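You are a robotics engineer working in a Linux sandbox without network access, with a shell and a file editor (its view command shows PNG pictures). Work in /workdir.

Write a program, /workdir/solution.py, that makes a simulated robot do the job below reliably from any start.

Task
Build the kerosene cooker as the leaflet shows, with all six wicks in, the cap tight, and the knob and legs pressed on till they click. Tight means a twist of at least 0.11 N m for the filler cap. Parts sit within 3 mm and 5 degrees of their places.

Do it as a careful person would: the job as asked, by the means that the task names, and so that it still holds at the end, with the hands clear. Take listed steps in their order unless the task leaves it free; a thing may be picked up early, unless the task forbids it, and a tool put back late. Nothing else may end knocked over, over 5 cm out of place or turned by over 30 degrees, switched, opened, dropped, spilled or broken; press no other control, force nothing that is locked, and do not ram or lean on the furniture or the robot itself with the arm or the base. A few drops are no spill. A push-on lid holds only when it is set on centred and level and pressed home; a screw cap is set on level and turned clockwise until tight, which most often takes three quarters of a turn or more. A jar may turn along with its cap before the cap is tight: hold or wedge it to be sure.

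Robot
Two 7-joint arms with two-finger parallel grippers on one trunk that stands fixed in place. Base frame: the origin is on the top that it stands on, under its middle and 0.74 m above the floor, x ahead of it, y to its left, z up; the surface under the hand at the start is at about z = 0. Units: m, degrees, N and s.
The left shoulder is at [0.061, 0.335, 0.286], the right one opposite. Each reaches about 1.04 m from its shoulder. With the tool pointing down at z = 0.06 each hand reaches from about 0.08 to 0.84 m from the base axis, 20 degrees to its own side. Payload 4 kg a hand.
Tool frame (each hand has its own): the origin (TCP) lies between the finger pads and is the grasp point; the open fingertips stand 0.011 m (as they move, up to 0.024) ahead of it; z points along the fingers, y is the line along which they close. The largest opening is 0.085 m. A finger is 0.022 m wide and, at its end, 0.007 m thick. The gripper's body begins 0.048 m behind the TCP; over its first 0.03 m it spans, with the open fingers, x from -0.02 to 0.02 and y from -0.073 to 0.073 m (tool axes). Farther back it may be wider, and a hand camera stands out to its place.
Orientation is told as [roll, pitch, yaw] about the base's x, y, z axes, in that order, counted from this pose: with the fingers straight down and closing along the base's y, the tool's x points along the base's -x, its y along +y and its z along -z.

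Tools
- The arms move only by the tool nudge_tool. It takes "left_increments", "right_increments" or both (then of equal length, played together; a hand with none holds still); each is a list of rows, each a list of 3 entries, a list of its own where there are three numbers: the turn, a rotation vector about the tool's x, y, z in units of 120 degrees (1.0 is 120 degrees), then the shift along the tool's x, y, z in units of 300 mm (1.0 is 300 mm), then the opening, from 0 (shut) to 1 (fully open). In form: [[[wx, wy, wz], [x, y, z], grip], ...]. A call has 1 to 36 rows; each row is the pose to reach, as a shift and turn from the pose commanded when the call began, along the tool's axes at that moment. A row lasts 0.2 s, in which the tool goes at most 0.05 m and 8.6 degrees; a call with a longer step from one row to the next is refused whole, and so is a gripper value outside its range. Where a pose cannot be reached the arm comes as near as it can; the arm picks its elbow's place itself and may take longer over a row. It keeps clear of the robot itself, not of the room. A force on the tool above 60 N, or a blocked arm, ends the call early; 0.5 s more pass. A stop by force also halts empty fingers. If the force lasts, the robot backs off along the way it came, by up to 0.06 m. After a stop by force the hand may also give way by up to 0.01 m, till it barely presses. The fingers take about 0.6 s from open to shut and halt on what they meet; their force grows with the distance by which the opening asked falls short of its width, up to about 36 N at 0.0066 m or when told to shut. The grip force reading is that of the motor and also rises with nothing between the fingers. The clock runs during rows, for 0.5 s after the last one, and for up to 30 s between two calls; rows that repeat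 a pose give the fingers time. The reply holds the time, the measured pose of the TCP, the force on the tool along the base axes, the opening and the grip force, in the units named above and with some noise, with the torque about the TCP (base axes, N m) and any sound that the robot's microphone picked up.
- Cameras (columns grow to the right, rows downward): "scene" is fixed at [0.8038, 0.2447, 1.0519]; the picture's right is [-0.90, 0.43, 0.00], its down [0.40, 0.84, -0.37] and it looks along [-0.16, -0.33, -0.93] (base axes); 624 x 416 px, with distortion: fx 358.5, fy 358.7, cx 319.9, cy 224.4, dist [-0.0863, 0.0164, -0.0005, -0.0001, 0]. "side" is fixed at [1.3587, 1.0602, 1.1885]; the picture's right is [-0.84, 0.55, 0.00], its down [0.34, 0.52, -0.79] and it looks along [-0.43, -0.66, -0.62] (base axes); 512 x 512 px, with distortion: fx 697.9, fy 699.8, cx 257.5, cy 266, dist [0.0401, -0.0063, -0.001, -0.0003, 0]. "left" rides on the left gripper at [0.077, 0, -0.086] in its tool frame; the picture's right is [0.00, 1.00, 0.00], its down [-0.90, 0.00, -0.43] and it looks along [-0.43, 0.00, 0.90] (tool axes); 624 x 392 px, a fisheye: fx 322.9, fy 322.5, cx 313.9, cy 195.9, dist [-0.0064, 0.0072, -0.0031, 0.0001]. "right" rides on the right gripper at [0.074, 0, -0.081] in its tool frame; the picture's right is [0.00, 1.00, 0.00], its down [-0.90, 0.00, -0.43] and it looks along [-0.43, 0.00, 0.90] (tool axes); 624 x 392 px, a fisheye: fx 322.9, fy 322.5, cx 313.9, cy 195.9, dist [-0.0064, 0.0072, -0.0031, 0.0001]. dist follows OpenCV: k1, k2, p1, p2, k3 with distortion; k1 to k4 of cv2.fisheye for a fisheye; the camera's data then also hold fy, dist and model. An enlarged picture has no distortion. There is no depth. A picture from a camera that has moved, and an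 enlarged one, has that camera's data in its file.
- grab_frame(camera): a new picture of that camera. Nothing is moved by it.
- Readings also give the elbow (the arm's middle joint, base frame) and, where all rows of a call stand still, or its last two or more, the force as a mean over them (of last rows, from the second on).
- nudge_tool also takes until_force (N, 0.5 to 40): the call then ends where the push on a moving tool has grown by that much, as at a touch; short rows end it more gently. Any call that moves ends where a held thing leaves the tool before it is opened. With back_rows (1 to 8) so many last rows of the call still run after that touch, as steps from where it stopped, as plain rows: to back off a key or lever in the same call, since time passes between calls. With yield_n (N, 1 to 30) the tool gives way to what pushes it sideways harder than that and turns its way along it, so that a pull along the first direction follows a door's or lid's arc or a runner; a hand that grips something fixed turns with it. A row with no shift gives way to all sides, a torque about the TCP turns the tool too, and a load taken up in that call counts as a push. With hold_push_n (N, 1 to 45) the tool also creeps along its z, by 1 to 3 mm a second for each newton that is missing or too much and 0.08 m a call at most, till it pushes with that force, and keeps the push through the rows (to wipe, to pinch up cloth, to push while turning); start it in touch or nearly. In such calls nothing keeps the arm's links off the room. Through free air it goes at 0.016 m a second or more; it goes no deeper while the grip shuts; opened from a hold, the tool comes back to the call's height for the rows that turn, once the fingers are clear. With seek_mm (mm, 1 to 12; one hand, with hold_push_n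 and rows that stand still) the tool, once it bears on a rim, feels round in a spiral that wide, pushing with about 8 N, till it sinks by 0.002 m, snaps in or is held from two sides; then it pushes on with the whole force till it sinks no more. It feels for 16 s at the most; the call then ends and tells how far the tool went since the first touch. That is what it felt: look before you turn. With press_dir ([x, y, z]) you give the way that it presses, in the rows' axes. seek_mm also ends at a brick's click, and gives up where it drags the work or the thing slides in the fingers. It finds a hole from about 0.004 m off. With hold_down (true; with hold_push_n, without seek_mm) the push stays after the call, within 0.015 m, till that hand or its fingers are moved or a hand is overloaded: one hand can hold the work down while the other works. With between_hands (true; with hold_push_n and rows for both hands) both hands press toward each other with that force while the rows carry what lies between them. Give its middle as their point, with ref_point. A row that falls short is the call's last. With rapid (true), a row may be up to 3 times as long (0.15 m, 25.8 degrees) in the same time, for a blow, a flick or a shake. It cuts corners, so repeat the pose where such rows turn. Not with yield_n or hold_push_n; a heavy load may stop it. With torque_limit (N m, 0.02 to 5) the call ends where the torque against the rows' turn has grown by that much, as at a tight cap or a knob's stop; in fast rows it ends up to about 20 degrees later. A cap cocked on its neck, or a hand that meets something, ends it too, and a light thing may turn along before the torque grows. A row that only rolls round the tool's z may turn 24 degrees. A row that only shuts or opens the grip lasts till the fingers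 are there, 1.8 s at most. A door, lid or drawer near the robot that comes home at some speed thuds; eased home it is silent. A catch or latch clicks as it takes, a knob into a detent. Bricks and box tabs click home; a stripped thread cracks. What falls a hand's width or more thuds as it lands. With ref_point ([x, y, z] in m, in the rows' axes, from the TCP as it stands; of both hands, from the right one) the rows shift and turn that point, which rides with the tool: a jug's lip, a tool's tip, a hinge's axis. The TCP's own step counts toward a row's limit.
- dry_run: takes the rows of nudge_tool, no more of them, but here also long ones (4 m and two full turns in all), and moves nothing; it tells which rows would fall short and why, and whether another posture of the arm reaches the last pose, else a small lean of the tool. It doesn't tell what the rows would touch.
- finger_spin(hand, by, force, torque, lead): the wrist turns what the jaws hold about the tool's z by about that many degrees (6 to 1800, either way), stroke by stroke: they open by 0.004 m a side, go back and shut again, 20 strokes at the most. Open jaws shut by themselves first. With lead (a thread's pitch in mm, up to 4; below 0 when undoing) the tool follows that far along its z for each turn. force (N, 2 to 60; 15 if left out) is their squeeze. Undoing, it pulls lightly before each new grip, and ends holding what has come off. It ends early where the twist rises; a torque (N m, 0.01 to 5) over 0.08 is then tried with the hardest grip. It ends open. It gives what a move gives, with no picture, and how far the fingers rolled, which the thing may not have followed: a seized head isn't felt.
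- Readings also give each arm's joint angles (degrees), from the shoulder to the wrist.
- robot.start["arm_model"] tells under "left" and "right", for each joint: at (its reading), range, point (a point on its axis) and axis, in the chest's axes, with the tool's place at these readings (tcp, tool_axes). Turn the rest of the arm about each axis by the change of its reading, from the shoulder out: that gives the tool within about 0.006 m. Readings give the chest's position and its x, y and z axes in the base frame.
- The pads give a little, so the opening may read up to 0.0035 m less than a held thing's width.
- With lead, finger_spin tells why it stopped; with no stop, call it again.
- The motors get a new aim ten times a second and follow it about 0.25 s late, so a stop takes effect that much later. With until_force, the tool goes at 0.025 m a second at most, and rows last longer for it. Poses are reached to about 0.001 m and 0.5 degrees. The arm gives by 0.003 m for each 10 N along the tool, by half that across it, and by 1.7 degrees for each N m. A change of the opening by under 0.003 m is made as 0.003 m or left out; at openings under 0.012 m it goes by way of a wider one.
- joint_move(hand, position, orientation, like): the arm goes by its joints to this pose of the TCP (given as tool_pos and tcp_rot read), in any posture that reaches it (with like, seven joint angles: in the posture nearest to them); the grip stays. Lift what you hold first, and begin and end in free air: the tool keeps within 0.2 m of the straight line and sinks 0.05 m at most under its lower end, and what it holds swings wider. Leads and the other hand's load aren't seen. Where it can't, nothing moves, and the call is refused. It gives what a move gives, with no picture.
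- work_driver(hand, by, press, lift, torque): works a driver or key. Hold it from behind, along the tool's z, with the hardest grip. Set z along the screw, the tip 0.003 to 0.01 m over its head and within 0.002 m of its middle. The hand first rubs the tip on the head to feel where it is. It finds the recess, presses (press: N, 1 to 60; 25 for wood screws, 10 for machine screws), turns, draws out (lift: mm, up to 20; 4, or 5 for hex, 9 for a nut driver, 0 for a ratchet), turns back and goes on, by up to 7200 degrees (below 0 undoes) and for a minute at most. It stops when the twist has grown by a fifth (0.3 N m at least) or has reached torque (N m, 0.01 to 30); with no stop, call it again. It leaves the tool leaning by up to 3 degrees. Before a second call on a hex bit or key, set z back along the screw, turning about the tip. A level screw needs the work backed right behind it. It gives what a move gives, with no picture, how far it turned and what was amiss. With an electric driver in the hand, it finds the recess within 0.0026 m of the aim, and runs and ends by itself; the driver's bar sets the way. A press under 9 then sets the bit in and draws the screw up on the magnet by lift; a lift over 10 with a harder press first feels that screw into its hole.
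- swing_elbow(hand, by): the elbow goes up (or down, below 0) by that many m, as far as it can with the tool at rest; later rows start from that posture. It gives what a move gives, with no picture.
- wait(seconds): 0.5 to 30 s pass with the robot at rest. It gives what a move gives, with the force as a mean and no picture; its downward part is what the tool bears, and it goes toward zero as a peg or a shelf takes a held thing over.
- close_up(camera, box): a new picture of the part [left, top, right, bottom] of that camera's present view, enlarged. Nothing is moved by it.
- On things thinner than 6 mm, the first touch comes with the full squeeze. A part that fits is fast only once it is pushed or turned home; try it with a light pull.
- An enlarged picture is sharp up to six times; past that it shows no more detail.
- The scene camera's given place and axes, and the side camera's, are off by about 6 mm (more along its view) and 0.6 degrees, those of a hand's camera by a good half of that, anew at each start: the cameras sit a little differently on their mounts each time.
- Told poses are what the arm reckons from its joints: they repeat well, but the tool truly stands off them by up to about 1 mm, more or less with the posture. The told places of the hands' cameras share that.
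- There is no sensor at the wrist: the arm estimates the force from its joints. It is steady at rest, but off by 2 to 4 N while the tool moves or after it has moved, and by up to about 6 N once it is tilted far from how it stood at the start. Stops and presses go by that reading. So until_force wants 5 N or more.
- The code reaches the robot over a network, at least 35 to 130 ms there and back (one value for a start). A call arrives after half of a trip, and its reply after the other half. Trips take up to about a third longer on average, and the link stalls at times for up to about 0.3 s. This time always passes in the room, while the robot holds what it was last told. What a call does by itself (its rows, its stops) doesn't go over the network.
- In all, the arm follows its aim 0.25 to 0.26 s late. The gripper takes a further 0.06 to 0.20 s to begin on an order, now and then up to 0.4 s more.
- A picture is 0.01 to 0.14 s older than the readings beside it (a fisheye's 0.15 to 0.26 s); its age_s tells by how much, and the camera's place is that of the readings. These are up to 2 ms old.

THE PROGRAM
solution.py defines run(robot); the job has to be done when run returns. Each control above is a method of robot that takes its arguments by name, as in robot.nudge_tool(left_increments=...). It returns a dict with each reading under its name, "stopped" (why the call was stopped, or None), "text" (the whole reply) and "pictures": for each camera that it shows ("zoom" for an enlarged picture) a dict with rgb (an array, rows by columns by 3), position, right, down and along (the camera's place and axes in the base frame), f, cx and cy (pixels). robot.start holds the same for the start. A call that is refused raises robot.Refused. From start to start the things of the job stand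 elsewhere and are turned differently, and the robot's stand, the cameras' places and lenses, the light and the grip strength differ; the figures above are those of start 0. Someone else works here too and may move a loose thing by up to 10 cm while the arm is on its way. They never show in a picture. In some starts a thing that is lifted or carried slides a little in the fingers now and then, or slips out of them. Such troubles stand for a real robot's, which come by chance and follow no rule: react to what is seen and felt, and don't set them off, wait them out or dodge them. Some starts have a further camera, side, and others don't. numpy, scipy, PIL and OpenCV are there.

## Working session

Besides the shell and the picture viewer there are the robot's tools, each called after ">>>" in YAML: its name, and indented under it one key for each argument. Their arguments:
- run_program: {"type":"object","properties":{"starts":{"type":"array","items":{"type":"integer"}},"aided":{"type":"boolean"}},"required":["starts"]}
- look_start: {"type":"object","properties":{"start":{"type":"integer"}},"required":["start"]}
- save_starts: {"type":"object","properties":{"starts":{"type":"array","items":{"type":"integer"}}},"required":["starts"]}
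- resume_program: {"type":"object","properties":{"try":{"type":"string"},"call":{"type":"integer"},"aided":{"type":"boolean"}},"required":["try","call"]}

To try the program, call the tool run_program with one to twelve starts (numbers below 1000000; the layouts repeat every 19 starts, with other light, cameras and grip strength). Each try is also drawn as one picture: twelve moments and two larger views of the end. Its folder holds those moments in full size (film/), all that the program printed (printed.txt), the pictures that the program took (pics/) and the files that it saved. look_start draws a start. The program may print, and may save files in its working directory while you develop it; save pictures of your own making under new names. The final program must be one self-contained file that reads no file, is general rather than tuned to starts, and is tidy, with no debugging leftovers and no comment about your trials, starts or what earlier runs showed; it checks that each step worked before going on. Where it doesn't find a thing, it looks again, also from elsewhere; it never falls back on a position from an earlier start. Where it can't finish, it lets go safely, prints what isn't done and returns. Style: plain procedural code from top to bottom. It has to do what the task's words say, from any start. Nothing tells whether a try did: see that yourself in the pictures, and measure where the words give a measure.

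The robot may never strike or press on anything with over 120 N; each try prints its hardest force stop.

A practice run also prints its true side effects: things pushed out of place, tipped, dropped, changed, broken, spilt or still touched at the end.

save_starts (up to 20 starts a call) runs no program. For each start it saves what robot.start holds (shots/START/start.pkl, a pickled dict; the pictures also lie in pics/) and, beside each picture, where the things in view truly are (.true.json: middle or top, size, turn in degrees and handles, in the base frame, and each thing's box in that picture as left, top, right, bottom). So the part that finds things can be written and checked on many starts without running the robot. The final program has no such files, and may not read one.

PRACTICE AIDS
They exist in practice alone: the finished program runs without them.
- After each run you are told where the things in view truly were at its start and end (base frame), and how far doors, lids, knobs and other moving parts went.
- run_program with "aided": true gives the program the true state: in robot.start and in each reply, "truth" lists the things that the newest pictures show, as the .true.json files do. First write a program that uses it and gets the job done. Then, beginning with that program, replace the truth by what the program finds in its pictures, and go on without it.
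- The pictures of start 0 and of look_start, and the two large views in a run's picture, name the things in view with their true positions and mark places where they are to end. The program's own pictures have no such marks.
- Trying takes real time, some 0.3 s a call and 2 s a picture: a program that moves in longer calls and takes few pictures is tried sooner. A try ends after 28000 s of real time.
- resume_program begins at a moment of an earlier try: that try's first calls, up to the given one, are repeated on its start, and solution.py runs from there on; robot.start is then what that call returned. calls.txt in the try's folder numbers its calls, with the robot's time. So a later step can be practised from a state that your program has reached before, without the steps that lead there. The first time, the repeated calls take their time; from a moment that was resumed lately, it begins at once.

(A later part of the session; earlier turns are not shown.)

```bash
cd /workdir; ls; ls runs | tail -20; wc -l dev/src/*.py
```

```text
dev
pics
runs
shots
solution.py
src_019_backup
src_020_backup
start0
tools_truth.py
019_start3
019_start6
019_start7
019_start8
020_start0
020_start10
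020_start12
020_start14
020_start4
020_start8
021_start19
021_start20
021_start21
021_start22
021_start23
021_start24
021_start25
021_start26
021_start27
021_start28
  108 dev/src/10_head.py
  189 dev/src/20_shapes.py
  215 dev/src/30_vision.py
  304 dev/src/40_arms.py
  141 dev/src/50_survey.py
  294 dev/src/60_find.py
  138 dev/src/70_grips.py
  495 dev/src/80_work.py
 1884 total
```

```bash
cd /workdir; ls runs/021_start21; grep -n -i "wick" runs/021_start21/notes.txt | cut -c1-220 | head -150
```

```text
calls.txt
film
film.png
notes.txt
pics
printed.txt
solution.py
state.pkl
trace.txt
views.pkl
18:[32 t93 r200 v12] wick 0.538 0.627 [-113.4 -2.7 9.3] tilt 0.0 hd -157 yaw -0.0
71:[131 t395 r720 v39] take wick 1 left lean 0 True cost 0.689
72:[133 t399 r729 v40] look wick 1 0.703 [657.1 374.9 9.0] tilt 0.0 hd 23 yaw 90.0 [ 0.6  0.1 -0. ]
80:[152 t434 r823 v45] seat wick 1 0.641 [-0.9  1.1 -2.8] 1.662
81:[152 t434 r823 v45] take wick 2 left lean 0 True cost 0.605
82:[154 t438 r831 v46] look wick 2 0.71 [658.3 335.4 9.0] tilt 0.0 hd -40 yaw 45.0 [ 0.8  0.5 -0. ]
93:[179 t474 r933 v53] seat wick 2 0.353 [0.1 0.4 3.2] 1.006
94:[179 t474 r933 v53] take wick 3 left lean 0 True cost 0.576
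95:[181 t478 r942 v54] look wick 3 0.703 [659.5 295.3 9.0] tilt 0.0 hd -41 yaw 45.0 [ 1.1  0.5 -0. ]
100:[193 t498 r990 v57] seat wick 3 0.616 [0.  0.2 1. ] 0.154
101:[193 t498 r990 v57] take wick 4 left lean 0 True cost 0.587
102:[195 t502 r999 v58] look wick 4 0.72 [660.4 255.2 9.0] tilt 0.0 hd -14 yaw 45.0 [ 1.   0.4 -0. ]
107:[207 t520 r1044 v61] seat wick 4 0.609 [ 0.2 -0.2  0.2] 0.489
108:[207 t520 r1044 v61] take wick 5 left lean 0 True cost 0.568
109:[209 t524 r1052 v62] look wick 5 0.722 [660.9 215.2 9.0] tilt 0.1 hd -39 yaw 45.0 [ 0.6  0.4 -0. ]
111:[214 t533 r1070 v62] dropped wick 5 [584.7 94.2 83.0] tilt 0.3 hd -85 yaw 25.2
112:[214 t533 r1070 v62] again: the wick 5 is not where it was
113:[218 t538 r1099 v64] find wick 5 0.572 [608.7 127.4 0.0] tilt 0.1 hd -127 yaw 0.0
114:[222 t557 r1135 v66] examine wick 5 0.586 0.689 [608.9 128.0 0.0] tilt 0.1 hd -72 yaw -0.0
115:[222 t557 r1135 v66] take wick 5 left lean 0 True cost 0.686
116:[225 t565 r1150 v67] look wick 5 0.794 [608.4 127.6 -0.0] tilt 0.1 hd -86 yaw 93.0 [-0.4 -0.4 -0. ]
121:[237 t582 r1194 v70] seat wick 5 0.694 [ 0.1 -0.2 -0.3] 0.422
122:[237 t582 r1195 v70] take wick 6 left lean 0 True cost 0.603
123:[239 t585 r1202 v71] look wick 6 0.668 [662.5 175.4 9.0] tilt 0.0 hd -29 yaw 45.0 [ 1.1  0.6 -0. ]
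128:[251 t603 r1249 v74] seat wick 6 0.692 [0.1 0.  0.1] 0.166
```

```bash
cd /workdir; sed -n 68,135p runs/021_start21/notes.txt | cut -c1-220; cat runs/021_start21/printed.txt | tail -20
```

```text
[127 t381 r692 v38] spin the twist at the wrist rose to the torque asked for 721.0  [-3.7  0.9 -2.6]
[128 t392 r712 v38] spin the twist at the wrist rose to the torque asked for 723.0  [-4.2  1.6 -2.5]
[131 t395 r720 v39] seat cap 0.558 [-2.6  0.3  3.6] 3.642
[131 t395 r720 v39] take wick 1 left lean 0 True cost 0.689
[133 t399 r729 v40] look wick 1 0.703 [657.1 374.9 9.0] tilt 0.0 hd 23 yaw 90.0 [ 0.6  0.1 -0. ]
[136 t404 r739 v40] gripped 7.5 31.2 [-0.   0.1  0.9]
[139 t411 r755 v41] tank 0.829 [502.4 -0.3 -0.1] tilt 0.0 hd -95 yaw 3.3 [-3.   1.5 -0.1]
[140 t411 r760 v42] load 0.712 [-0.3 -0.1 -0.1] 0.243 loose 0.713 [-0.3 -0.1 -0.2] 0.239
[142 t414 r768 v42] lowered [ 3.2 -1.5 20. ] True [-0.2, -0.1, 1.5] 
[145 t416 r775 v43] tank 0.836 [502.6 -0.3 -0.1] tilt 0.0 hd -91 yaw 3.3 [0.3 0.  0.1]
[146 t416 r779 v44] load 0.707 [-1.5 -0.3  0.5] 1.61 loose 0.71 [-1.8 -0.3  1.2] 1.498
[149 t431 r814 v44] felt [-2.3  0.6 -0.4] stopped in row 2 (left hand): it sank and bears again, or is held from two sides; the commanded pose is now the measured one [-0.0017, 0.0007, 0.0] 
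[152 t434 r823 v45] seat wick 1 0.641 [-0.9  1.1 -2.8] 1.662
[152 t434 r823 v45] take wick 2 left lean 0 True cost 0.605
[154 t438 r831 v46] look wick 2 0.71 [658.3 335.4 9.0] tilt 0.0 hd -40 yaw 45.0 [ 0.8  0.5 -0. ]
[157 t443 r840 v46] gripped 7.5 30.6 [-0.3  0.2  0.1]
[160 t449 r856 v47] tank 0.861 [500.1 -0.5 -0.4] tilt 0.0 hd -70 yaw 3.8 [-2.5 -0.2 -0.3]
[161 t449 r860 v48] load 0.728 [ 0.  -0.2  0.2] 0.307 loose 0.727 [-0.1 -0.2  0.3] 0.326
[163 t453 r867 v48] lowered [-2.1 -2.4 17.6] True [1.2, -1.3, 0.9] 
[166 t455 r876 v49] tank 0.846 [500.0 -0.6 -0.2] tilt 0.0 hd -62 yaw 3.8 [-0.1 -0.1  0.1]
[167 t455 r880 v50] load 0.465 [0.9 0.  0.4] 0.171 loose 0.443 [ 0.4 -0.2  1.4] 0.896
[170 t463 r900 v50] felt [ 6.9  5.6 -3.6] stopped in row 2 (left hand): it sank and bears again, or is held from two sides; the commanded pose is now the measured one [0.0041, 0.004, -0.0205] 
[173 t467 r911 v51] tank 0.858 [500.5 -0.6 -0.3] tilt 0.0 hd -83 yaw 3.8 [ 0.4 -0.  -0.1]
[174 t467 r915 v52] load 0.442 [ 1.5  0.1 -0.3] 1.782 loose 0.469 [ 1.9  0.5 -1.2] 1.656
[176 t471 r924 v52] lowered [4.6 0.8 3.2] False [5.3, 1.5, 5.5] 
[179 t474 r933 v53] seat wick 2 0.353 [0.1 0.4 3.2] 1.006
[179 t474 r933 v53] take wick 3 left lean 0 True cost 0.576
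[181 t478 r942 v54] look wick 3 0.703 [659.5 295.3 9.0] tilt 0.0 hd -41 yaw 45.0 [ 1.1  0.5 -0. ]
[184 t484 r952 v54] gripped 7.5 30.5 [ 0.4  1.  -0.6]
[187 t490 r969 v55] tank 0.792 [500.1 -0.5 -0.0] tilt 0.0 hd -95 yaw 3.8 [-0.4  0.2  0.2]
[188 t490 r972 v56] load 0.714 [-0.1 -0.  -0. ] 0.391 loose 0.634 [-0.   0.  -0.1] 0.326
[190 t494 r981 v56] lowered [0.7 0.  0.2] False [-1.1, -2.5, 3.5] 
[193 t498 r990 v57] seat wick 3 0.616 [0.  0.2 1. ] 0.154
[193 t498 r990 v57] take wick 4 left lean 0 True cost 0.587
[195 t502 r999 v58] look wick 4 0.72 [660.4 255.2 9.0] tilt 0.0 hd -14 yaw 45.0 [ 1.   0.4 -0. ]
[198 t507 r1009 v58] gripped 7.5 30.2 [ 0.   0.3 -0. ]
[201 t513 r1025 v59] tank 0.783 [500.1 -0.3 0.1] tilt 0.0 hd -88 yaw 3.8 [-0.   0.1  0.1]
[202 t513 r1028 v60] load 0.702 [ 0.2  0.2 -0.1] 0.306 loose 0.714 [ 0.2  0.2 -0.3] 0.294
[204 t517 r1035 v60] lowered [ 0.6 -0.1  0.1] False [-1.1, -2.6, 2.4] 
[207 t520 r1044 v61] seat wick 4 0.609 [ 0.2 -0.2  0.2] 0.489
[207 t520 r1044 v61] take wick 5 left lean 0 True cost 0.568
[209 t524 r1052 v62] look wick 5 0.722 [660.9 215.2 9.0] tilt 0.1 hd -39 yaw 45.0 [ 0.6  0.4 -0. ]
[212 t529 r1062 v62] gripped 7.5 30.7 [0.6 0.8 0.2]
[214 t533 r1070 v62] dropped wick 5 [584.7 94.2 83.0] tilt 0.3 hd -85 yaw 25.2
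[214 t533 r1070 v62] again: the wick 5 is not where it was
[218 t538 r1099 v64] find wick 5 0.572 [608.7 127.4 0.0] tilt 0.1 hd -127 yaw 0.0
[222 t557 r1135 v66] examine wick 5 0.586 0.689 [608.9 128.0 0.0] tilt 0.1 hd -72 yaw -0.0
[222 t557 r1135 v66] take wick 5 left lean 0 True cost 0.686
[225 t565 r1150 v67] look wick 5 0.794 [608.4 127.6 -0.0] tilt 0.1 hd -86 yaw 93.0 [-0.4 -0.4 -0. ]
[228 t570 r1160 v67] gripped 7.5 30.8 [ 0.2  0.3 -0.3]
[231 t575 r1174 v68] tank 0.772 [499.8 -0.8 -0.1] tilt 0.0 hd -38 yaw 3.7 [-0.3 -0.5 -0.2]
[232 t575 r1177 v69] load 0.691 [-0.1 -0.  -0.1] 0.262 loose 0.691 [-0.  -0.  -0.1] 0.254
[234 t579 r1186 v69] lowered [-0.1 -0.5  0.2] False [-1.9, -0.9, 3.7] 
[237 t582 r1194 v70] seat wick 5 0.694 [ 0.1 -0.2 -0.3] 0.422
[237 t582 r1195 v70] take wick 6 left lean 0 True cost 0.603
[239 t585 r1202 v71] look wick 6 0.668 [662.5 175.4 9.0] tilt 0.0 hd -29 yaw 45.0 [ 1.1  0.6 -0. ]
[242 t591 r1211 v71] gripped 8.1 30.8 [ 0.6 -0.3  1.2]
[245 t596 r1226 v72] tank 0.791 [500.1 -0.7 0.1] tilt 0.0 hd -45 yaw 3.8 [0.3 0.1 0.1]
[246 t596 r1231 v73] load 0.578 [ 0.   0.4 -0.1] 0.433 loose 0.528 [ 1.2  0.3 -2.4] 1.081
[248 t600 r1241 v73] lowered [ 0.  -0.3  0.1] False [-0.4, -1.7, 3.4] 
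[251 t603 r1249 v74] seat wick 6 0.692 [0.1 0.  0.1] 0.166
[251 t603 r1249 v74] take small sleeve right lean 15 True cost 1.342
[255 t615 r1271 v75] look small sleeve 0.827 [692.2 -445.5 7.3] tilt 17.5 hd -51 yaw 129.7 [-1.1  1.2  0.8]
[258 t621 r1281 v75] gripped 48.8 30.8 [ 0.2 -0.3  0.2]
[261 t628 r1303 v76] tank 0.765 [500.6 -1.9 0.2] tilt 0.0 hd 26 yaw 3.5 [ 0.6 -1.2  0.2]
[262 t628 r1306 v77] load 0.664 [3.1 0.1 2.2] 3.59 loose 0.672 [3.1 0.1 2.3] 3.63
[264 t633 r1320 v77] lowered [0.1 0.4 0.7] False [-2.2, -0.9, 4.6] 
[267 t636 r1330 v78] seat small sleeve 0.81 [0.3 0.3 0.6] 0.186
the knob is not where it was
the knob has been set down for a new grip
the knob has been set down for a new grip
the wick 5 slipped out of the fingers
the wick 5 is not where it was
the shield slipped out of the fingers
the shield is not where it was
the ring slipped out of the fingers
the ring is not where it was
the cooker is built
```

```bash
cd /workdir/dev; cat src/80_work.py
```

```text
# ---------------------------------------------------------------- taking and putting down

def lose_sight(name, point):
    S.last_seen[name] = np.array(point)
    S.things.pop(name, None)
    raise Again(f"the {name} is not where it was")


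def look_again(hand, name):
    """Measures a thing from just above it, and looks around if it is not as it was."""
    kind, expected = S.things[name]
    middle = middle_of(kind, expected)
    view = photograph(hand, middle, size_of(kind) + 0.015)
    fallen_leg = kind == "leg" and tilt_of(expected) > 20
    T, share = (fit_flat if fallen_leg else refit)(name, kind, expected, [view], 3.0)
    if fallen_leg and share < 0.35:
        lose_sight(name, middle)
    if share < 0.55 and not fallen_leg:
        score, T = settle_on(name, kind, [view], middle, 0.012, 0.0015)
        note("second look", name, share, score, fmt(T))  #DBG
        T, share = refit(name, kind, T, [view], 1.0)
        if score < 0.45 or share < 0.45:
            lose_sight(name, middle)
    T = keep_spin(kind, expected, right_way_round(name, kind, T, [view]))
    note("look", name, share, fmt(T), np.round((T - expected)[:3, 3] / MM, 1))  #DBG
    S.things[name] = (kind, T)
    return T


def check_load(hand):
    held = S.held[hand]
    if width_of(hand) < held.width - 2.5 * MM:
        del S.held[hand]
        print(f"the {held.name} slipped out of the fingers")
        note("dropped", held.name, fmt(tool_pose(hand) @ held.pose))  #DBG
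        lose_sight(held.name, middle_of(held.kind, tool_pose(hand) @ held.pose))


def take(name, plan):
    hand, kind, expected = plan.hand, S.things[name][0], plan.start
    S.things[name] = (kind, expected)
    note("take", name, hand, "lean", plan.grip.lean, plan.grip.mounts, "cost", plan.cost)  #DBG
    make_way(hand)
    S.opening[hand] = plan.width
    hover = shifted(plan.pick, UP * HOVER)
    travel(hand, hover)
    S.shunned.append(plan.pick)
    if off_pose(hand, hover):
        straighten(hand)
        raise Again("the arm did not get there")
    T = look_again(hand, name)
    if np.linalg.norm((T - expected)[:3, 3]) > 0.005 or turn_between(T, expected) > 6:
        raise Again(f"the {name} lies otherwise than planned")
    pick = T @ inverse(expected) @ plan.pick
    line_to(hand, shifted(pick, UP * min(0.045, SHAPES[kind].height / 2 + 0.012)))
    line_to(hand, pick, 0.004, rest=1, until_force=10)
    if tool_pose(hand)[2, 3] > pick[2, 3] + 0.0025:
        line_to(hand, hover, rest=1)
        raise Again("the fingers met something")
    set_opening(hand, 0)
    note("gripped", width_of(hand) / MM, S.reading[hand + "_finger_force"], np.round((tool_pose(hand) - pick)[:3, 3] / MM, 1))  #DBG
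    if not -3.6 * MM < width_of(hand) - plan.grip.thickness < 2.5 * MM or width_of(hand) < 1.2 * MM:
        set_opening(hand, plan.width)
        line_to(hand, hover, rest=1)
        lose_sight(name, middle_of(kind, T))
    in_tool = inverse(tool_pose(hand)) @ T
    in_tool[1, 3] = (inverse(pick) @ T)[1, 3]
    S.held[hand] = SimpleNamespace(name=name, kind=kind, pose=in_tool, width=width_of(hand), grip=plan.grip,
                                   release=plan.grip.release, origin=T)
    rise(hand, 0.03, 0.008)
    check_load(hand)


def carry(hand, goal):
    """Brings the load to a pose in free air."""
    for _ in range(2):
        tool = goal @ inverse(S.held[hand].pose)
        travel(hand, tool)
        check_load(hand)
        if not off_pose(hand, tool):
            return
    raise Again(f"the arm cannot bring the {S.held[hand].name} to its place")


def measure_load(hand):
    """Finds how the load really sits in the fingers; it may have slid or swung."""
    held = S.held[hand]
    kind, hiding = held.kind, others_than()
    view = photograph(hand, middle_of(kind, tool_pose(hand) @ held.pose), size_of(kind) + 0.008)
    check_load(hand)
    expected, pads = view.tool @ held.pose, view.tool @ pose(UP * 0.015)
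    T, share = fit(kind, expected, [view], (0.8, 0.5, 0.4, 0.5, 0.8, 0.5), pads, hiding)
    loose, loose_share = fit(kind, expected, [view], (2.5, 0.5, 3, 1, 5, 1), pads, hiding, coarse=1.6 * MM)
    if max(share, loose_share) < 0.6:
        slides = [shifted(pads @ turn_y(swing) @ inverse(pads) @ expected, -UP * down * MM)
                  for swing in range(-24, 25, 3) for down in range(-6, 16, 2)]
        for _, rough in best_matches(kind, [view], slides, grid((0, 0), 0.003, 0.0015), 0.0015, 3):
            other = fit(kind, rough, [view], (1.5, 1.5, 1.5, 1, 2, 1), pads, hiding)
            loose, loose_share = max((loose, loose_share), other, key=lambda found: found[1])
    note("load", share, np.round((inverse(view.tool) @ T - held.pose)[:3, 3] / MM, 1), turn_between(T, expected), "loose", loose_share, np.round((inverse(view.tool) @ loose - held.pose)[:3, 3] / MM, 1), turn_between(loose, expected))  #DBG
    if loose_share > share + 0.05:
        T, share = loose, loose_share
    if share > 0.35:
        held.pose = inverse(view.tool) @ keep_spin(kind, expected, T)


def let_go(hand):
    held = S.held.pop(hand)
    S.things[held.name] = (held.kind, tool_pose(hand) @ held.pose)
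    set_opening(hand, held.release)
    rise(hand, HOVER, rest=1)


def load_pose(hand):
    return tool_pose(hand) @ S.held[hand].pose


def lower(hand, goal, force, deeper):
    """Lowers the load to a pose, slowly at the end, and stops where it bears on something."""
    tool = goal @ inverse(S.held[hand].pose)
    start, end = tool_pose(hand), shifted(tool, -UP * deeper)
    near = shifted(tool, UP * min(0.024, start[2, 3] - tool[2, 3]))
    reply = play(hand, between(start, near, 0.004) + between(near, end, 0.002) + [end], until_force=force)
    check_load(hand)
    note("lowered", np.round((load_pose(hand) - goal)[:3, 3] / MM, 1), bool(reply["stopped"]), reply[hand + "_wrist_force"], reply.get("heard", ""))  #DBG


def free_spots(name, near):
    """Level places on the boards and the table with room around them, the handiest first."""
    kind, cloud = S.things[name][0], obstacles([name])
    corners = [apply(T, SHAPES["board"].lines[:, :3]) for other, T in S.things.values() if other == "board"]
    table = cv2.convexHull(np.vstack(corners + list(S.shoulder.values()))[:, :2].astype(np.float32))
    size, spots = size_of(kind), grid(near, 0.44, 0.02)
    inside = np.array([cv2.pointPolygonTest(table, tuple(spot[:2]), True) for spot in spots]) - size
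    spots[:, 2] = floor_under(spots, size + 0.008)
    level = (spots[:, 2] == floor_under(spots, -size - 0.008)) & (spots[:, 2] <= BOARD_TOP)
    away = np.linalg.norm(spots[:, :2] - near[:2], axis=1)
    sound = level & ((inside > 0.02) | (away < MM))
    spots, cloud = spots[sound], cloud[cloud[:, 2] > BOARD_TOP + 0.002][::2]
    gaps = np.linalg.norm(spots[:, None, :2] - cloud[:, :2], axis=2)
    room = gaps.min(axis=1) - size
    headroom = (gaps - 0.6 * cloud[:, 2]).min(axis=1)
    merit = np.minimum(room, 0.06) + 0.5 * np.minimum(headroom, 0.08) - 0.12 * away[sound]
    chosen = []
    for k in np.argsort(-merit):
        if room[k] > 0.012 and all(np.linalg.norm(spots[k] - other) > 0.06 for other in chosen):
            chosen.append(spots[k])
    return chosen[:8]


def put_down(hand, goal):
    held = S.held[hand]
    above = max(lift_needed(goal, box_around(held.kind), obstacles(), 0.0), 0) + 0.02
    carry(hand, shifted(goal, UP * above))
    measure_load(hand)
    goal = keep_spin(held.kind, load_pose(hand), goal)
    line_to(hand, shifted(goal, UP * (above - 0.008)) @ inverse(held.pose), 0.008)
    for _ in range(2):
        lower(hand, goal, 8, 0.3 * MM)
        if (load_pose(hand) - goal)[2, 3] < 0.003:
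            break
    let_go(hand)
    S.things[held.name] = (held.kind, goal)


def put_back_loads():
    """Frees the hands by setting what they hold down where it was taken from."""
    for hand, held in list(S.held.items()):
        try:
            put_down(hand, held.origin)
        except (Again, Trouble, S.robot.Refused):
            if hand in S.held:
                line_to(hand, shifted(tool_pose(hand), -UP * load_pose(hand)[2, 3]), until_force=8)
                let_go(hand)


def set_aside(name, plan_onward):
    """Stands a thing up on a free spot from which it can be taken to its place. One that is upside
    down or hemmed in is first laid on its side, or just moved to where there is room."""
    kind, T = S.things[name]
    form, spots = SHAPES[kind], free_spots(name, middle_of(kind, T))
    on_side = [shifted(stance_at(kind, toward, 90), UP * form.radius) for toward in range(0, 360, 30)]
    ladder = ([[np.eye(4)]] * (form.radius > 0.01) + [on_side] * (kind in CAN_LIE)
              + [[end_for_end(kind, np.eye(4))]] * (kind in CAN_FLIP))

    def plan_to(start, stances, spot):
        goals = [shifted(stance, spot) @ turn_z(a) for stance in stances for a in range(0, 360, 15)]
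        return plan_move(name, start, goals, GRIPS[kind], 0.04)

    for rung, stances in enumerate(ladder):
        plans = []
        for spot in spots if tilt_of(stances[0]) > tilt_of(T) - 125 else ():
            if len(plans) == 3 or not plan_to(T, stances, spot):
                continue
            onward = [(plan_to(shifted(stance, spot), ladder[rung - 1], spot) if rung
                       else plan_onward(shifted(stance, spot)), stance) for stance in stances]
            for second, stance in sorted((way for way in onward if way[0]), key=lambda way: way[0].cost):
                first = plan_to(T, [stance], spot)
                if first:
                    plans.append((first.cost + second.cost + 0.15 * len(plans), first))
                    break
        if plans:
            plan = min(plans, key=lambda choice: choice[0])[1]
            note("set aside", name, fmt(plan.goal))  #DBG
            take(name, plan)
            put_down(plan.hand, plan.goal)
            return
    raise Trouble(f"there is no way to grip the {name}")


# ---------------------------------------------------------------- building

def step(name, kind, at, seat, entry):
    """A part goes at (x, y) on the tank, with its foot at the height seat; it engages below entry."""
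    return SimpleNamespace(name=name, kind=kind, seat=pose(np.array([*at, seat]) * MM), depth=(entry - seat) * MM)


STEPS = ([step("knob", "knob", SPINDLE, 61, 73), step("cap", "cap", NECK, 57.5, 67)]
         + [step(f"wick {k + 1}", "wick", at, 67, 87) for k, at in enumerate(TUBES)]
         + [step("small sleeve", "small sleeve", (0, 0), 67, 79), step("wide sleeve", "wide sleeve", (0, 0), 61, 67),
            step("spreader", "spreader", (0, 0), 125, 132), step("shield", "shield", (0, 0), 55, 61)]
         + [step(f"leg {k + 1}", "leg", at, 55, 71) for k, at in enumerate(SOCKETS)]
         + [step("ring", "ring", (0, 0), 163, 176)])
LEFT_TO_GO = {"knob": 0.0075, "cap": 0.0062, "leg": 0.009, "wick": 0.012, "small sleeve": 0.006, "ring": 0.006}


def seat_of(job):
    return S.things["tank"][1] @ job.seat


def move_tank(T):
    """Notes the tank's new pose, and with it that of all that is on it."""
    change = pose(T[:3, 3]) @ turn_z(heading(T[:3, 0])) @ inverse(S.things["tank"][1])
    for name in ["tank"] + S.done:
        S.things[name] = (S.things[name][0], change @ S.things[name][1])


def measure_place(hand, job):
    """Measures the tank afresh around a part's place. Returns how far that place has moved."""
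    held, tank, seat = S.held.get(hand), S.things["tank"][1], seat_of(job)
    point = apply(tank, (*job.seat[:2, 3] * 0.7, 0.065))
    view = photograph(hand, point, 0.075 if SHAPES[job.kind].radius < 0.015 and job.kind != "leg" else 0.11)
    hiding = others_than("tank") + ([(held.kind, view.tool @ held.pose)] if held else [])
    T, share = fit("tank", tank, [view], (1.5, 1.5, 0.4, 0.05, 0.05, 0.5), pose(point), hiding, coarse=1.2 * MM)
    note("tank", share, fmt(T), np.round((T - tank)[:3, 3] / MM, 1))  #DBG
    if share < 0.5:
        T = find_tank(hand)
    move_tank(T)
    return np.linalg.norm((seat_of(job) - seat)[:3, 3])


def find_tank(hand):
    """Looks for the tank from higher up, where it has been moved."""
    tank, held = S.things["tank"][1], S.held.get(hand)
    view = look_at(hand, apply(tank, UP * 0.06), 0.2, 0.36, off_axis=-8 if held else 12)
    rough = best_matches("tank", [view], [pose(turn=tank[:3, :3]) @ turn_z(a) for a in range(-45, 46, 3)],
                         grid(tank[:2, 3], 0.12, 0.003), 0.003)[0][1]
    T, share = fit("tank", rough, [view], (4, 4, 0.4, 0.05, 0.05, 3), coarse=1.6 * MM)
    note("find tank", share, fmt(T))  #DBG
    return T if share > 0.3 else tank


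def hover_height(job):
    return lift_needed(seat_of(job), box_around(job.kind), obstacles([job.name]), 0.0) + 0.018


def plan_mount(job, T):
    steepest = {"cap": 0, "knob": 30}.get(job.kind, 90)
    grips = [grip for grip in GRIPS[job.kind] if grip.mounts and abs(grip.lean) <= steepest]
    seat = seat_of(job)
    return plan_move(job.name, T, [seat @ spin for spin in spins_of(job.kind)], grips, hover_height(job),
                     seat[:3, 3] + UP * (job.depth + 0.002) if job.kind == "leg" else None)


def feel_in(hand, job, goal):
    """Lets the load bear lightly on its place and feel round until it sinks in."""
    line_to(hand, shifted(goal, UP * (job.depth + 0.003)) @ inverse(S.held[hand].pose), 0.003, rest=1)
    tool = tool_pose(hand)
    reply = play(hand, [tool] * 2, hold_push_n=5, seek_mm=4, press_dir=(-tool[2, :3]).tolist())
    check_load(hand)
    note("felt", np.round((load_pose(hand) - goal)[:3, 3] / MM, 1), reply["stopped"], reply.get(f"the {hand} tool went since the first touch"), reply.get("heard", ""))  #DBG


def insert(hand, job, goal):
    """Brings the load over its place, measures both and lowers it in. The knob and the cap fit so
    closely that they are felt in, as is any other part that lands on a rim."""
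    held, above = S.held[hand], hover_height(job)
    in_tank = keep_spin(job.kind, inverse(S.things["tank"][1]) @ goal, job.seat)
    for attempt in range(4):
        for _ in range(3):
            hover = shifted(S.things["tank"][1] @ in_tank, UP * above)
            carry(hand, hover)
            if measure_place(hand, job) < 0.008 and not off_pose(hand, hover @ inverse(held.pose)):
                break
        measure_load(hand)
        goal = S.things["tank"][1] @ in_tank
        line_to(hand, shifted(goal, UP * (above - 0.009)) @ inverse(held.pose), 0.006)
        if job.kind in ("knob", "cap") or attempt % 2:
            if above > job.depth + 0.02:
                lower(hand, shifted(goal, UP * (job.depth + 0.006)), 10, 0)
            feel_in(hand, job, goal)
        else:
            lower(hand, goal, 10, 1.5 * MM)
        off = (load_pose(hand) - goal)[:3, 3]
        if off[2] < LEFT_TO_GO.get(job.kind, 0.0035) and np.linalg.norm(off[:2]) < 0.007:
            return
        rise(hand, above - off[2], 0.006, rest=1)
    raise Again(f"the {job.name} does not go into its place")


def press_home(hand, job):
    """Presses a knob or leg down in the grip; it may slide in the fingers before it clicks."""
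    end = shifted(tool_pose(hand), -UP * ((load_pose(hand) - seat_of(job))[2, 3] + 0.006))
    reply = line_to(hand, end, 0.001, rest=2, until_force=22)
    note("press", np.round((load_pose(hand) - seat_of(job))[:3, 3] / MM, 1), bool(reply["stopped"]), reply[hand + "_wrist_force"], reply.get("heard", ""))  #DBG


def push_on(job):
    """Presses a knob or leg down with the shut fingertips. Returns the hand that did it."""
    top = seat_of(job) @ pose(UP * SHAPES[job.kind].height)
    cloud, choices = obstacles([job.name]), []
    for hand in HANDS:
        for lean in (0, 15, -15, 28, -28):
            tips = pose((0, 3.5 * MM * (job.kind == "leg"), 0)) @ turn_y(lean) @ DOWN @ pose(
                (9.5 * MM * -np.sign(lean), 0, -finger_tip(0)))
            tools = [top @ spin @ tips for spin in spins_of(job.kind)]
            choices += [(cost + abs(lean) / 8 + np.abs(joints - joints_of(hand)).max() / 200, hand, T)
                        for cost, T, joints in usable(hand, tools, 0, cloud, 0.03)]
    if not choices:
        raise Trouble(f"no hand can press the {job.name}")
    _, hand, T = min(choices, key=lambda choice: choice[0])
    make_way(hand)
    S.opening[hand] = 0
    travel(hand, shifted(T, UP * 0.03))
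    line_to(hand, shifted(T, UP * 0.012))
    clicks = S.clicks
    for force in (25, 38):
        reply = line_to(hand, shifted(T, -UP * 0.014), 0.0015, rest=2, until_force=force)
        note("push", np.round((tool_pose(hand) - T)[:3, 3] / MM, 1), bool(reply["stopped"]), reply[hand + "_wrist_force"], reply.get("heard", ""))  #DBG
        if S.clicks > clicks:
            break
    line_to(hand, shifted(T, UP * 0.03))
    S.opening[hand] = 0.04
    rise(hand, 0.025, rest=2)
    return hand


def measure_seated(hand, job):
    """Looks at a part in its place. Returns its pose there and how clearly it shows."""
    kind = job.kind
    seat = keep_spin(kind, S.things[job.name][1], seat_of(job))
    view = photograph(hand, middle_of(kind, seat), size_of(kind) + 0.02)
    slack = (0.25, 0.25, 2, 0.5, 0.5, 1) if SHAPES[kind].radius < 0.015 else (0.6, 0.6, 2, 1, 1, 1)
    T, share = max((fit(kind, shifted(seat, UP * up), [view], slack, seat, others_than(job.name), coarse=1.2 * MM)
                    for up in (0, job.depth / 2)), key=lambda found: found[1])
    note("seat", job.name, share, np.round((T - seat)[:3, 3] / MM, 1), tilt_of(T))  #DBG
    return T, share


def square_up(hand, job):
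    """Takes the cap anew on its neck, with the tool upright and right over it."""
    held = S.held[hand]
    cap = keep_spin("cap", load_pose(hand), pose(load_pose(hand)[:3, 3]))
    tool = keep_spin("cap", tool_pose(hand), cap @ held.grip.tool)
    if off_pose(hand, tool) or np.linalg.norm((tool_pose(hand) - tool)[:2, 3]) > 0.002:
        set_opening(hand, held.release + 0.004)
        line_to(hand, shifted(tool, UP * 0.006), 0.004)
        line_to(hand, tool, 0.002, rest=1)
        set_opening(hand, 0)
        held.pose = inverse(tool_pose(hand)) @ cap


def screw_on(hand, job):
    """Turns the cap till the wrist feels it tight. One that binds long before the thread's end sits
    askew, and is undone to be set on anew."""
    square_up(hand, job)
    turned = 0
    for _ in range(8):
        reply = command("finger_spin", hand=hand, by=max(800 - turned, 150), torque=0.2, lead=2.0)
        rolled = abs(reply.get("fingers rolled", 0))
        turned, tight = turned + rolled, "twist" in str(reply["stopped"]) and rolled < 15
        note("spin", reply["stopped"], turned, reply.get("heard", ""), np.round((load_pose(hand) - seat_of(job))[:3, 3] / MM, 1))  #DBG
        if tight or turned > 1500:
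            break
    if tight and turned > 560:
        S.held[hand].release = width_of(hand)
        return
    command("finger_spin", hand=hand, by=-min(turned + 180, 900), force=40, lead=-2.0)
    set_opening(hand, 0)
    line_to(hand, shifted(tool_pose(hand), UP * 0.02), 0.002, until_force=6)
    raise Again("the cap did not screw on")


def check_seat(hand, job):
    """Looks whether a part sits in its place, from a second side if in doubt; otherwise notes where it is."""
    seat, slim = seat_of(job), SHAPES[job.kind].radius < 0.015
    for second in (False, True):
        if second:
            aside = polar(0.1, heading(tool_pose(hand)[:3, 0]) + 90)
            travel(hand, look_pose(hand, middle_of(job.kind, seat), size_of(job.kind) + 0.2, aside=aside))
            measure_place(hand, job)
        T, share = measure_seated(hand, job)
        off = (T - seat_of(job))[:3, 3]
        if share > 0.35 and tilt_of(T) < (5 if slim else 2.5) and off[2] < (0.004 if slim else 0.0028):
            S.things[job.name] = (job.kind, keep_spin(job.kind, T, seat_of(job)))
            return
    if share < 0.35:
        lose_sight(job.name, middle_of(job.kind, seat))
    S.things[job.name] = (job.kind, T)
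    raise Again(f"the {job.name} does not sit right")


def mount(job):
    if job.name not in S.things:
        find(job.name, job.kind)
    plan = plan_mount(job, S.things[job.name][1])
    if plan is None and examine(job.name, job.kind, middle_of(*S.things[job.name])):
        plan = plan_mount(job, S.things[job.name][1])
    if plan is None:
        set_aside(job.name, lambda T: plan_mount(job, T))
        raise Again(f"the {job.name} has been set down for a new grip")
    hand = plan.hand
    take(job.name, plan)
    clicks = S.clicks
    insert(hand, job, plan.goal)
    if job.kind == "cap":
        screw_on(hand, job)
    if job.kind in ("knob", "leg") and S.clicks == clicks:
        press_home(hand, job)
    let_go(hand)
    if job.kind in ("knob", "leg") and S.clicks == clicks:
        hand = push_on(job)
    measure_seated(hand, job) if job.kind in ("knob", "leg", "cap") else 0  #DBG
    if job.kind == "cap" or job.kind in ("knob", "leg") and S.clicks > clicks:
        S.things[job.name] = (job.kind, seat_of(job))
    else:
        check_seat(hand, job)
    if job.kind in ("knob", "leg") and S.clicks == clicks:
        print(f"the {job.name} is in its place, but was not heard to click")
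    S.done.append(job.name)
    S.shunned.clear()


def complete(job):
    for _ in range(10):
        try:
            return mount(job)
        except (Again, S.robot.Refused) as reason:
            print(reason)
            note("again:", reason)  #DBG
            put_back_loads()
    raise Trouble(f"the {job.name} could not be fitted")


def survey():
    """Finds all the things, starting from the scene camera's view or else from that of a hand."""
    for camera in ("scene",) + HANDS:
        try:
            find_layout(camera)
            views = []
            for hand, row, kinds in (("right", "leg", ("shield", "wide sleeve", "small sleeve", "spreader", "cap")),
                                     ("left", "wick", ("ring", "knob"))):
                calibrate(hand, yaw_known=hand == "left")
                views += survey_views(hand, S.things[hand + " board"][1][:3, 3])
                survey_board(hand, views[-2:], row, kinds)
            rough = S.things["leaflet"][1]
            T, share = fit("leaflet", rough, views, (10, 10, 0.1, 0.1, 0.1, 1.5), pose(rough[:3, 3]), coarse=5 * MM)
            note("leaflet", share, fmt(inverse(rough) @ T))  #DBG
            S.things["leaflet"] = ("leaflet", T if share > 0.4 else rough)
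            return
        except (Again, Trouble) as reason:
            if S.bumps > 2:
                raise
            print(reason)
    raise Trouble("the work was not found")


def run(robot):
    set_up(robot)
    try:
        survey()
        for job in STEPS:
            complete(job)
        print("the cooker is built")
    except (Again, Trouble, robot.Refused) as reason:
        print(f"stopped: {reason}; not done:", ", ".join(job.name for job in STEPS if job.name not in S.done))
        note("stopped:", reason)  #DBG
        put_back_loads()
    for hand in HANDS:
        try:
            go_home(hand)
        except (Again, Trouble, robot.Refused) as reason:
            print(reason)
    note("end", len(S.done))  #DBG
```

```bash
cd /workdir; sed -n 136,180p runs/021_start21/calls.txt | cut -c1-260; echo; head -c 600 runs/021_start21/trace.txt; wc runs/021_start21/trace.txt
```

```text
136 404.3 s nudge_tool
137 405.7 s nudge_tool
138 410.6 s nudge_tool
139 410.7 s close_up
140 410.9 s close_up
141 412.3 s nudge_tool
142 414.0 s nudge_tool
143 415.0 s nudge_tool
144 416.4 s nudge_tool
145 416.5 s close_up
146 416.8 s close_up
147 418.0 s nudge_tool
148 419.8 s nudge_tool
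149 431.0 s nudge_tool
150 432.2 s nudge_tool
151 434.0 s nudge_tool
152 434.1 s close_up
153 437.8 s nudge_tool
154 437.9 s close_up
155 439.0 s nudge_tool
156 441.6 s nudge_tool
157 443.2 s nudge_tool
158 444.6 s nudge_tool
159 449.1 s nudge_tool
160 449.2 s close_up
161 449.5 s close_up
162 450.9 s nudge_tool
163 452.6 s nudge_tool
164 453.6 s nudge_tool
165 455.1 s nudge_tool
166 455.1 s close_up
167 455.4 s close_up
168 457.2 s nudge_tool
169 458.4 s nudge_tool
170 463.4 s nudge_tool
171 464.9 s nudge_tool
172 466.6 s nudge_tool
173 466.7 s close_up
174 467.0 s close_up
175 468.9 s nudge_tool
176 471.1 s nudge_tool
177 472.8 s nudge_tool
178 474.5 s nudge_tool
179 474.6 s close_up
180 478.2 s nudge_tool

1 t5.4 nudge_tool left n24 {} p[439.2 439.9 334.1] rot[0.1, -0.2, 166.1] F[-0.5, -1.1, -0.3] M[0.07, -0.12, 0.06] w85.2 g0 j7 30 sw 0 []
2 t7.6 nudge_tool left n8 {} p[441.1 507.2 345.1] rot[0.1, 0.2, -155.3] F[-2.3, -2.0, -0.6] M[0.16, -0.37, 0.03] w85.2 g0 j7 2 sw -3 []
3 t13.0 nudge_tool right n24 {} p[ 443.1 -467.7  345.8] rot[-0.3, -0.3, -166.1] F[-1.2, 0.7, 2.7] M[-0.22, -0.21, -0.01] w85.2 g0 j7 24 sw 14 []
4 t15.2 nudge_tool right n8 {} p[ 441.  -507.3  346.2] rot[0.1, 0.0, 155.1] F[-0.2, 1.3, 1.5] M[-0.26, -0.06, 0.05] w85.2 g0 j7 -8 sw 11 []
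6 t21.2 nudge_tool right n17 {} p[482.6  3  294  7874 44816 runs/021_start21/trace.txt
```

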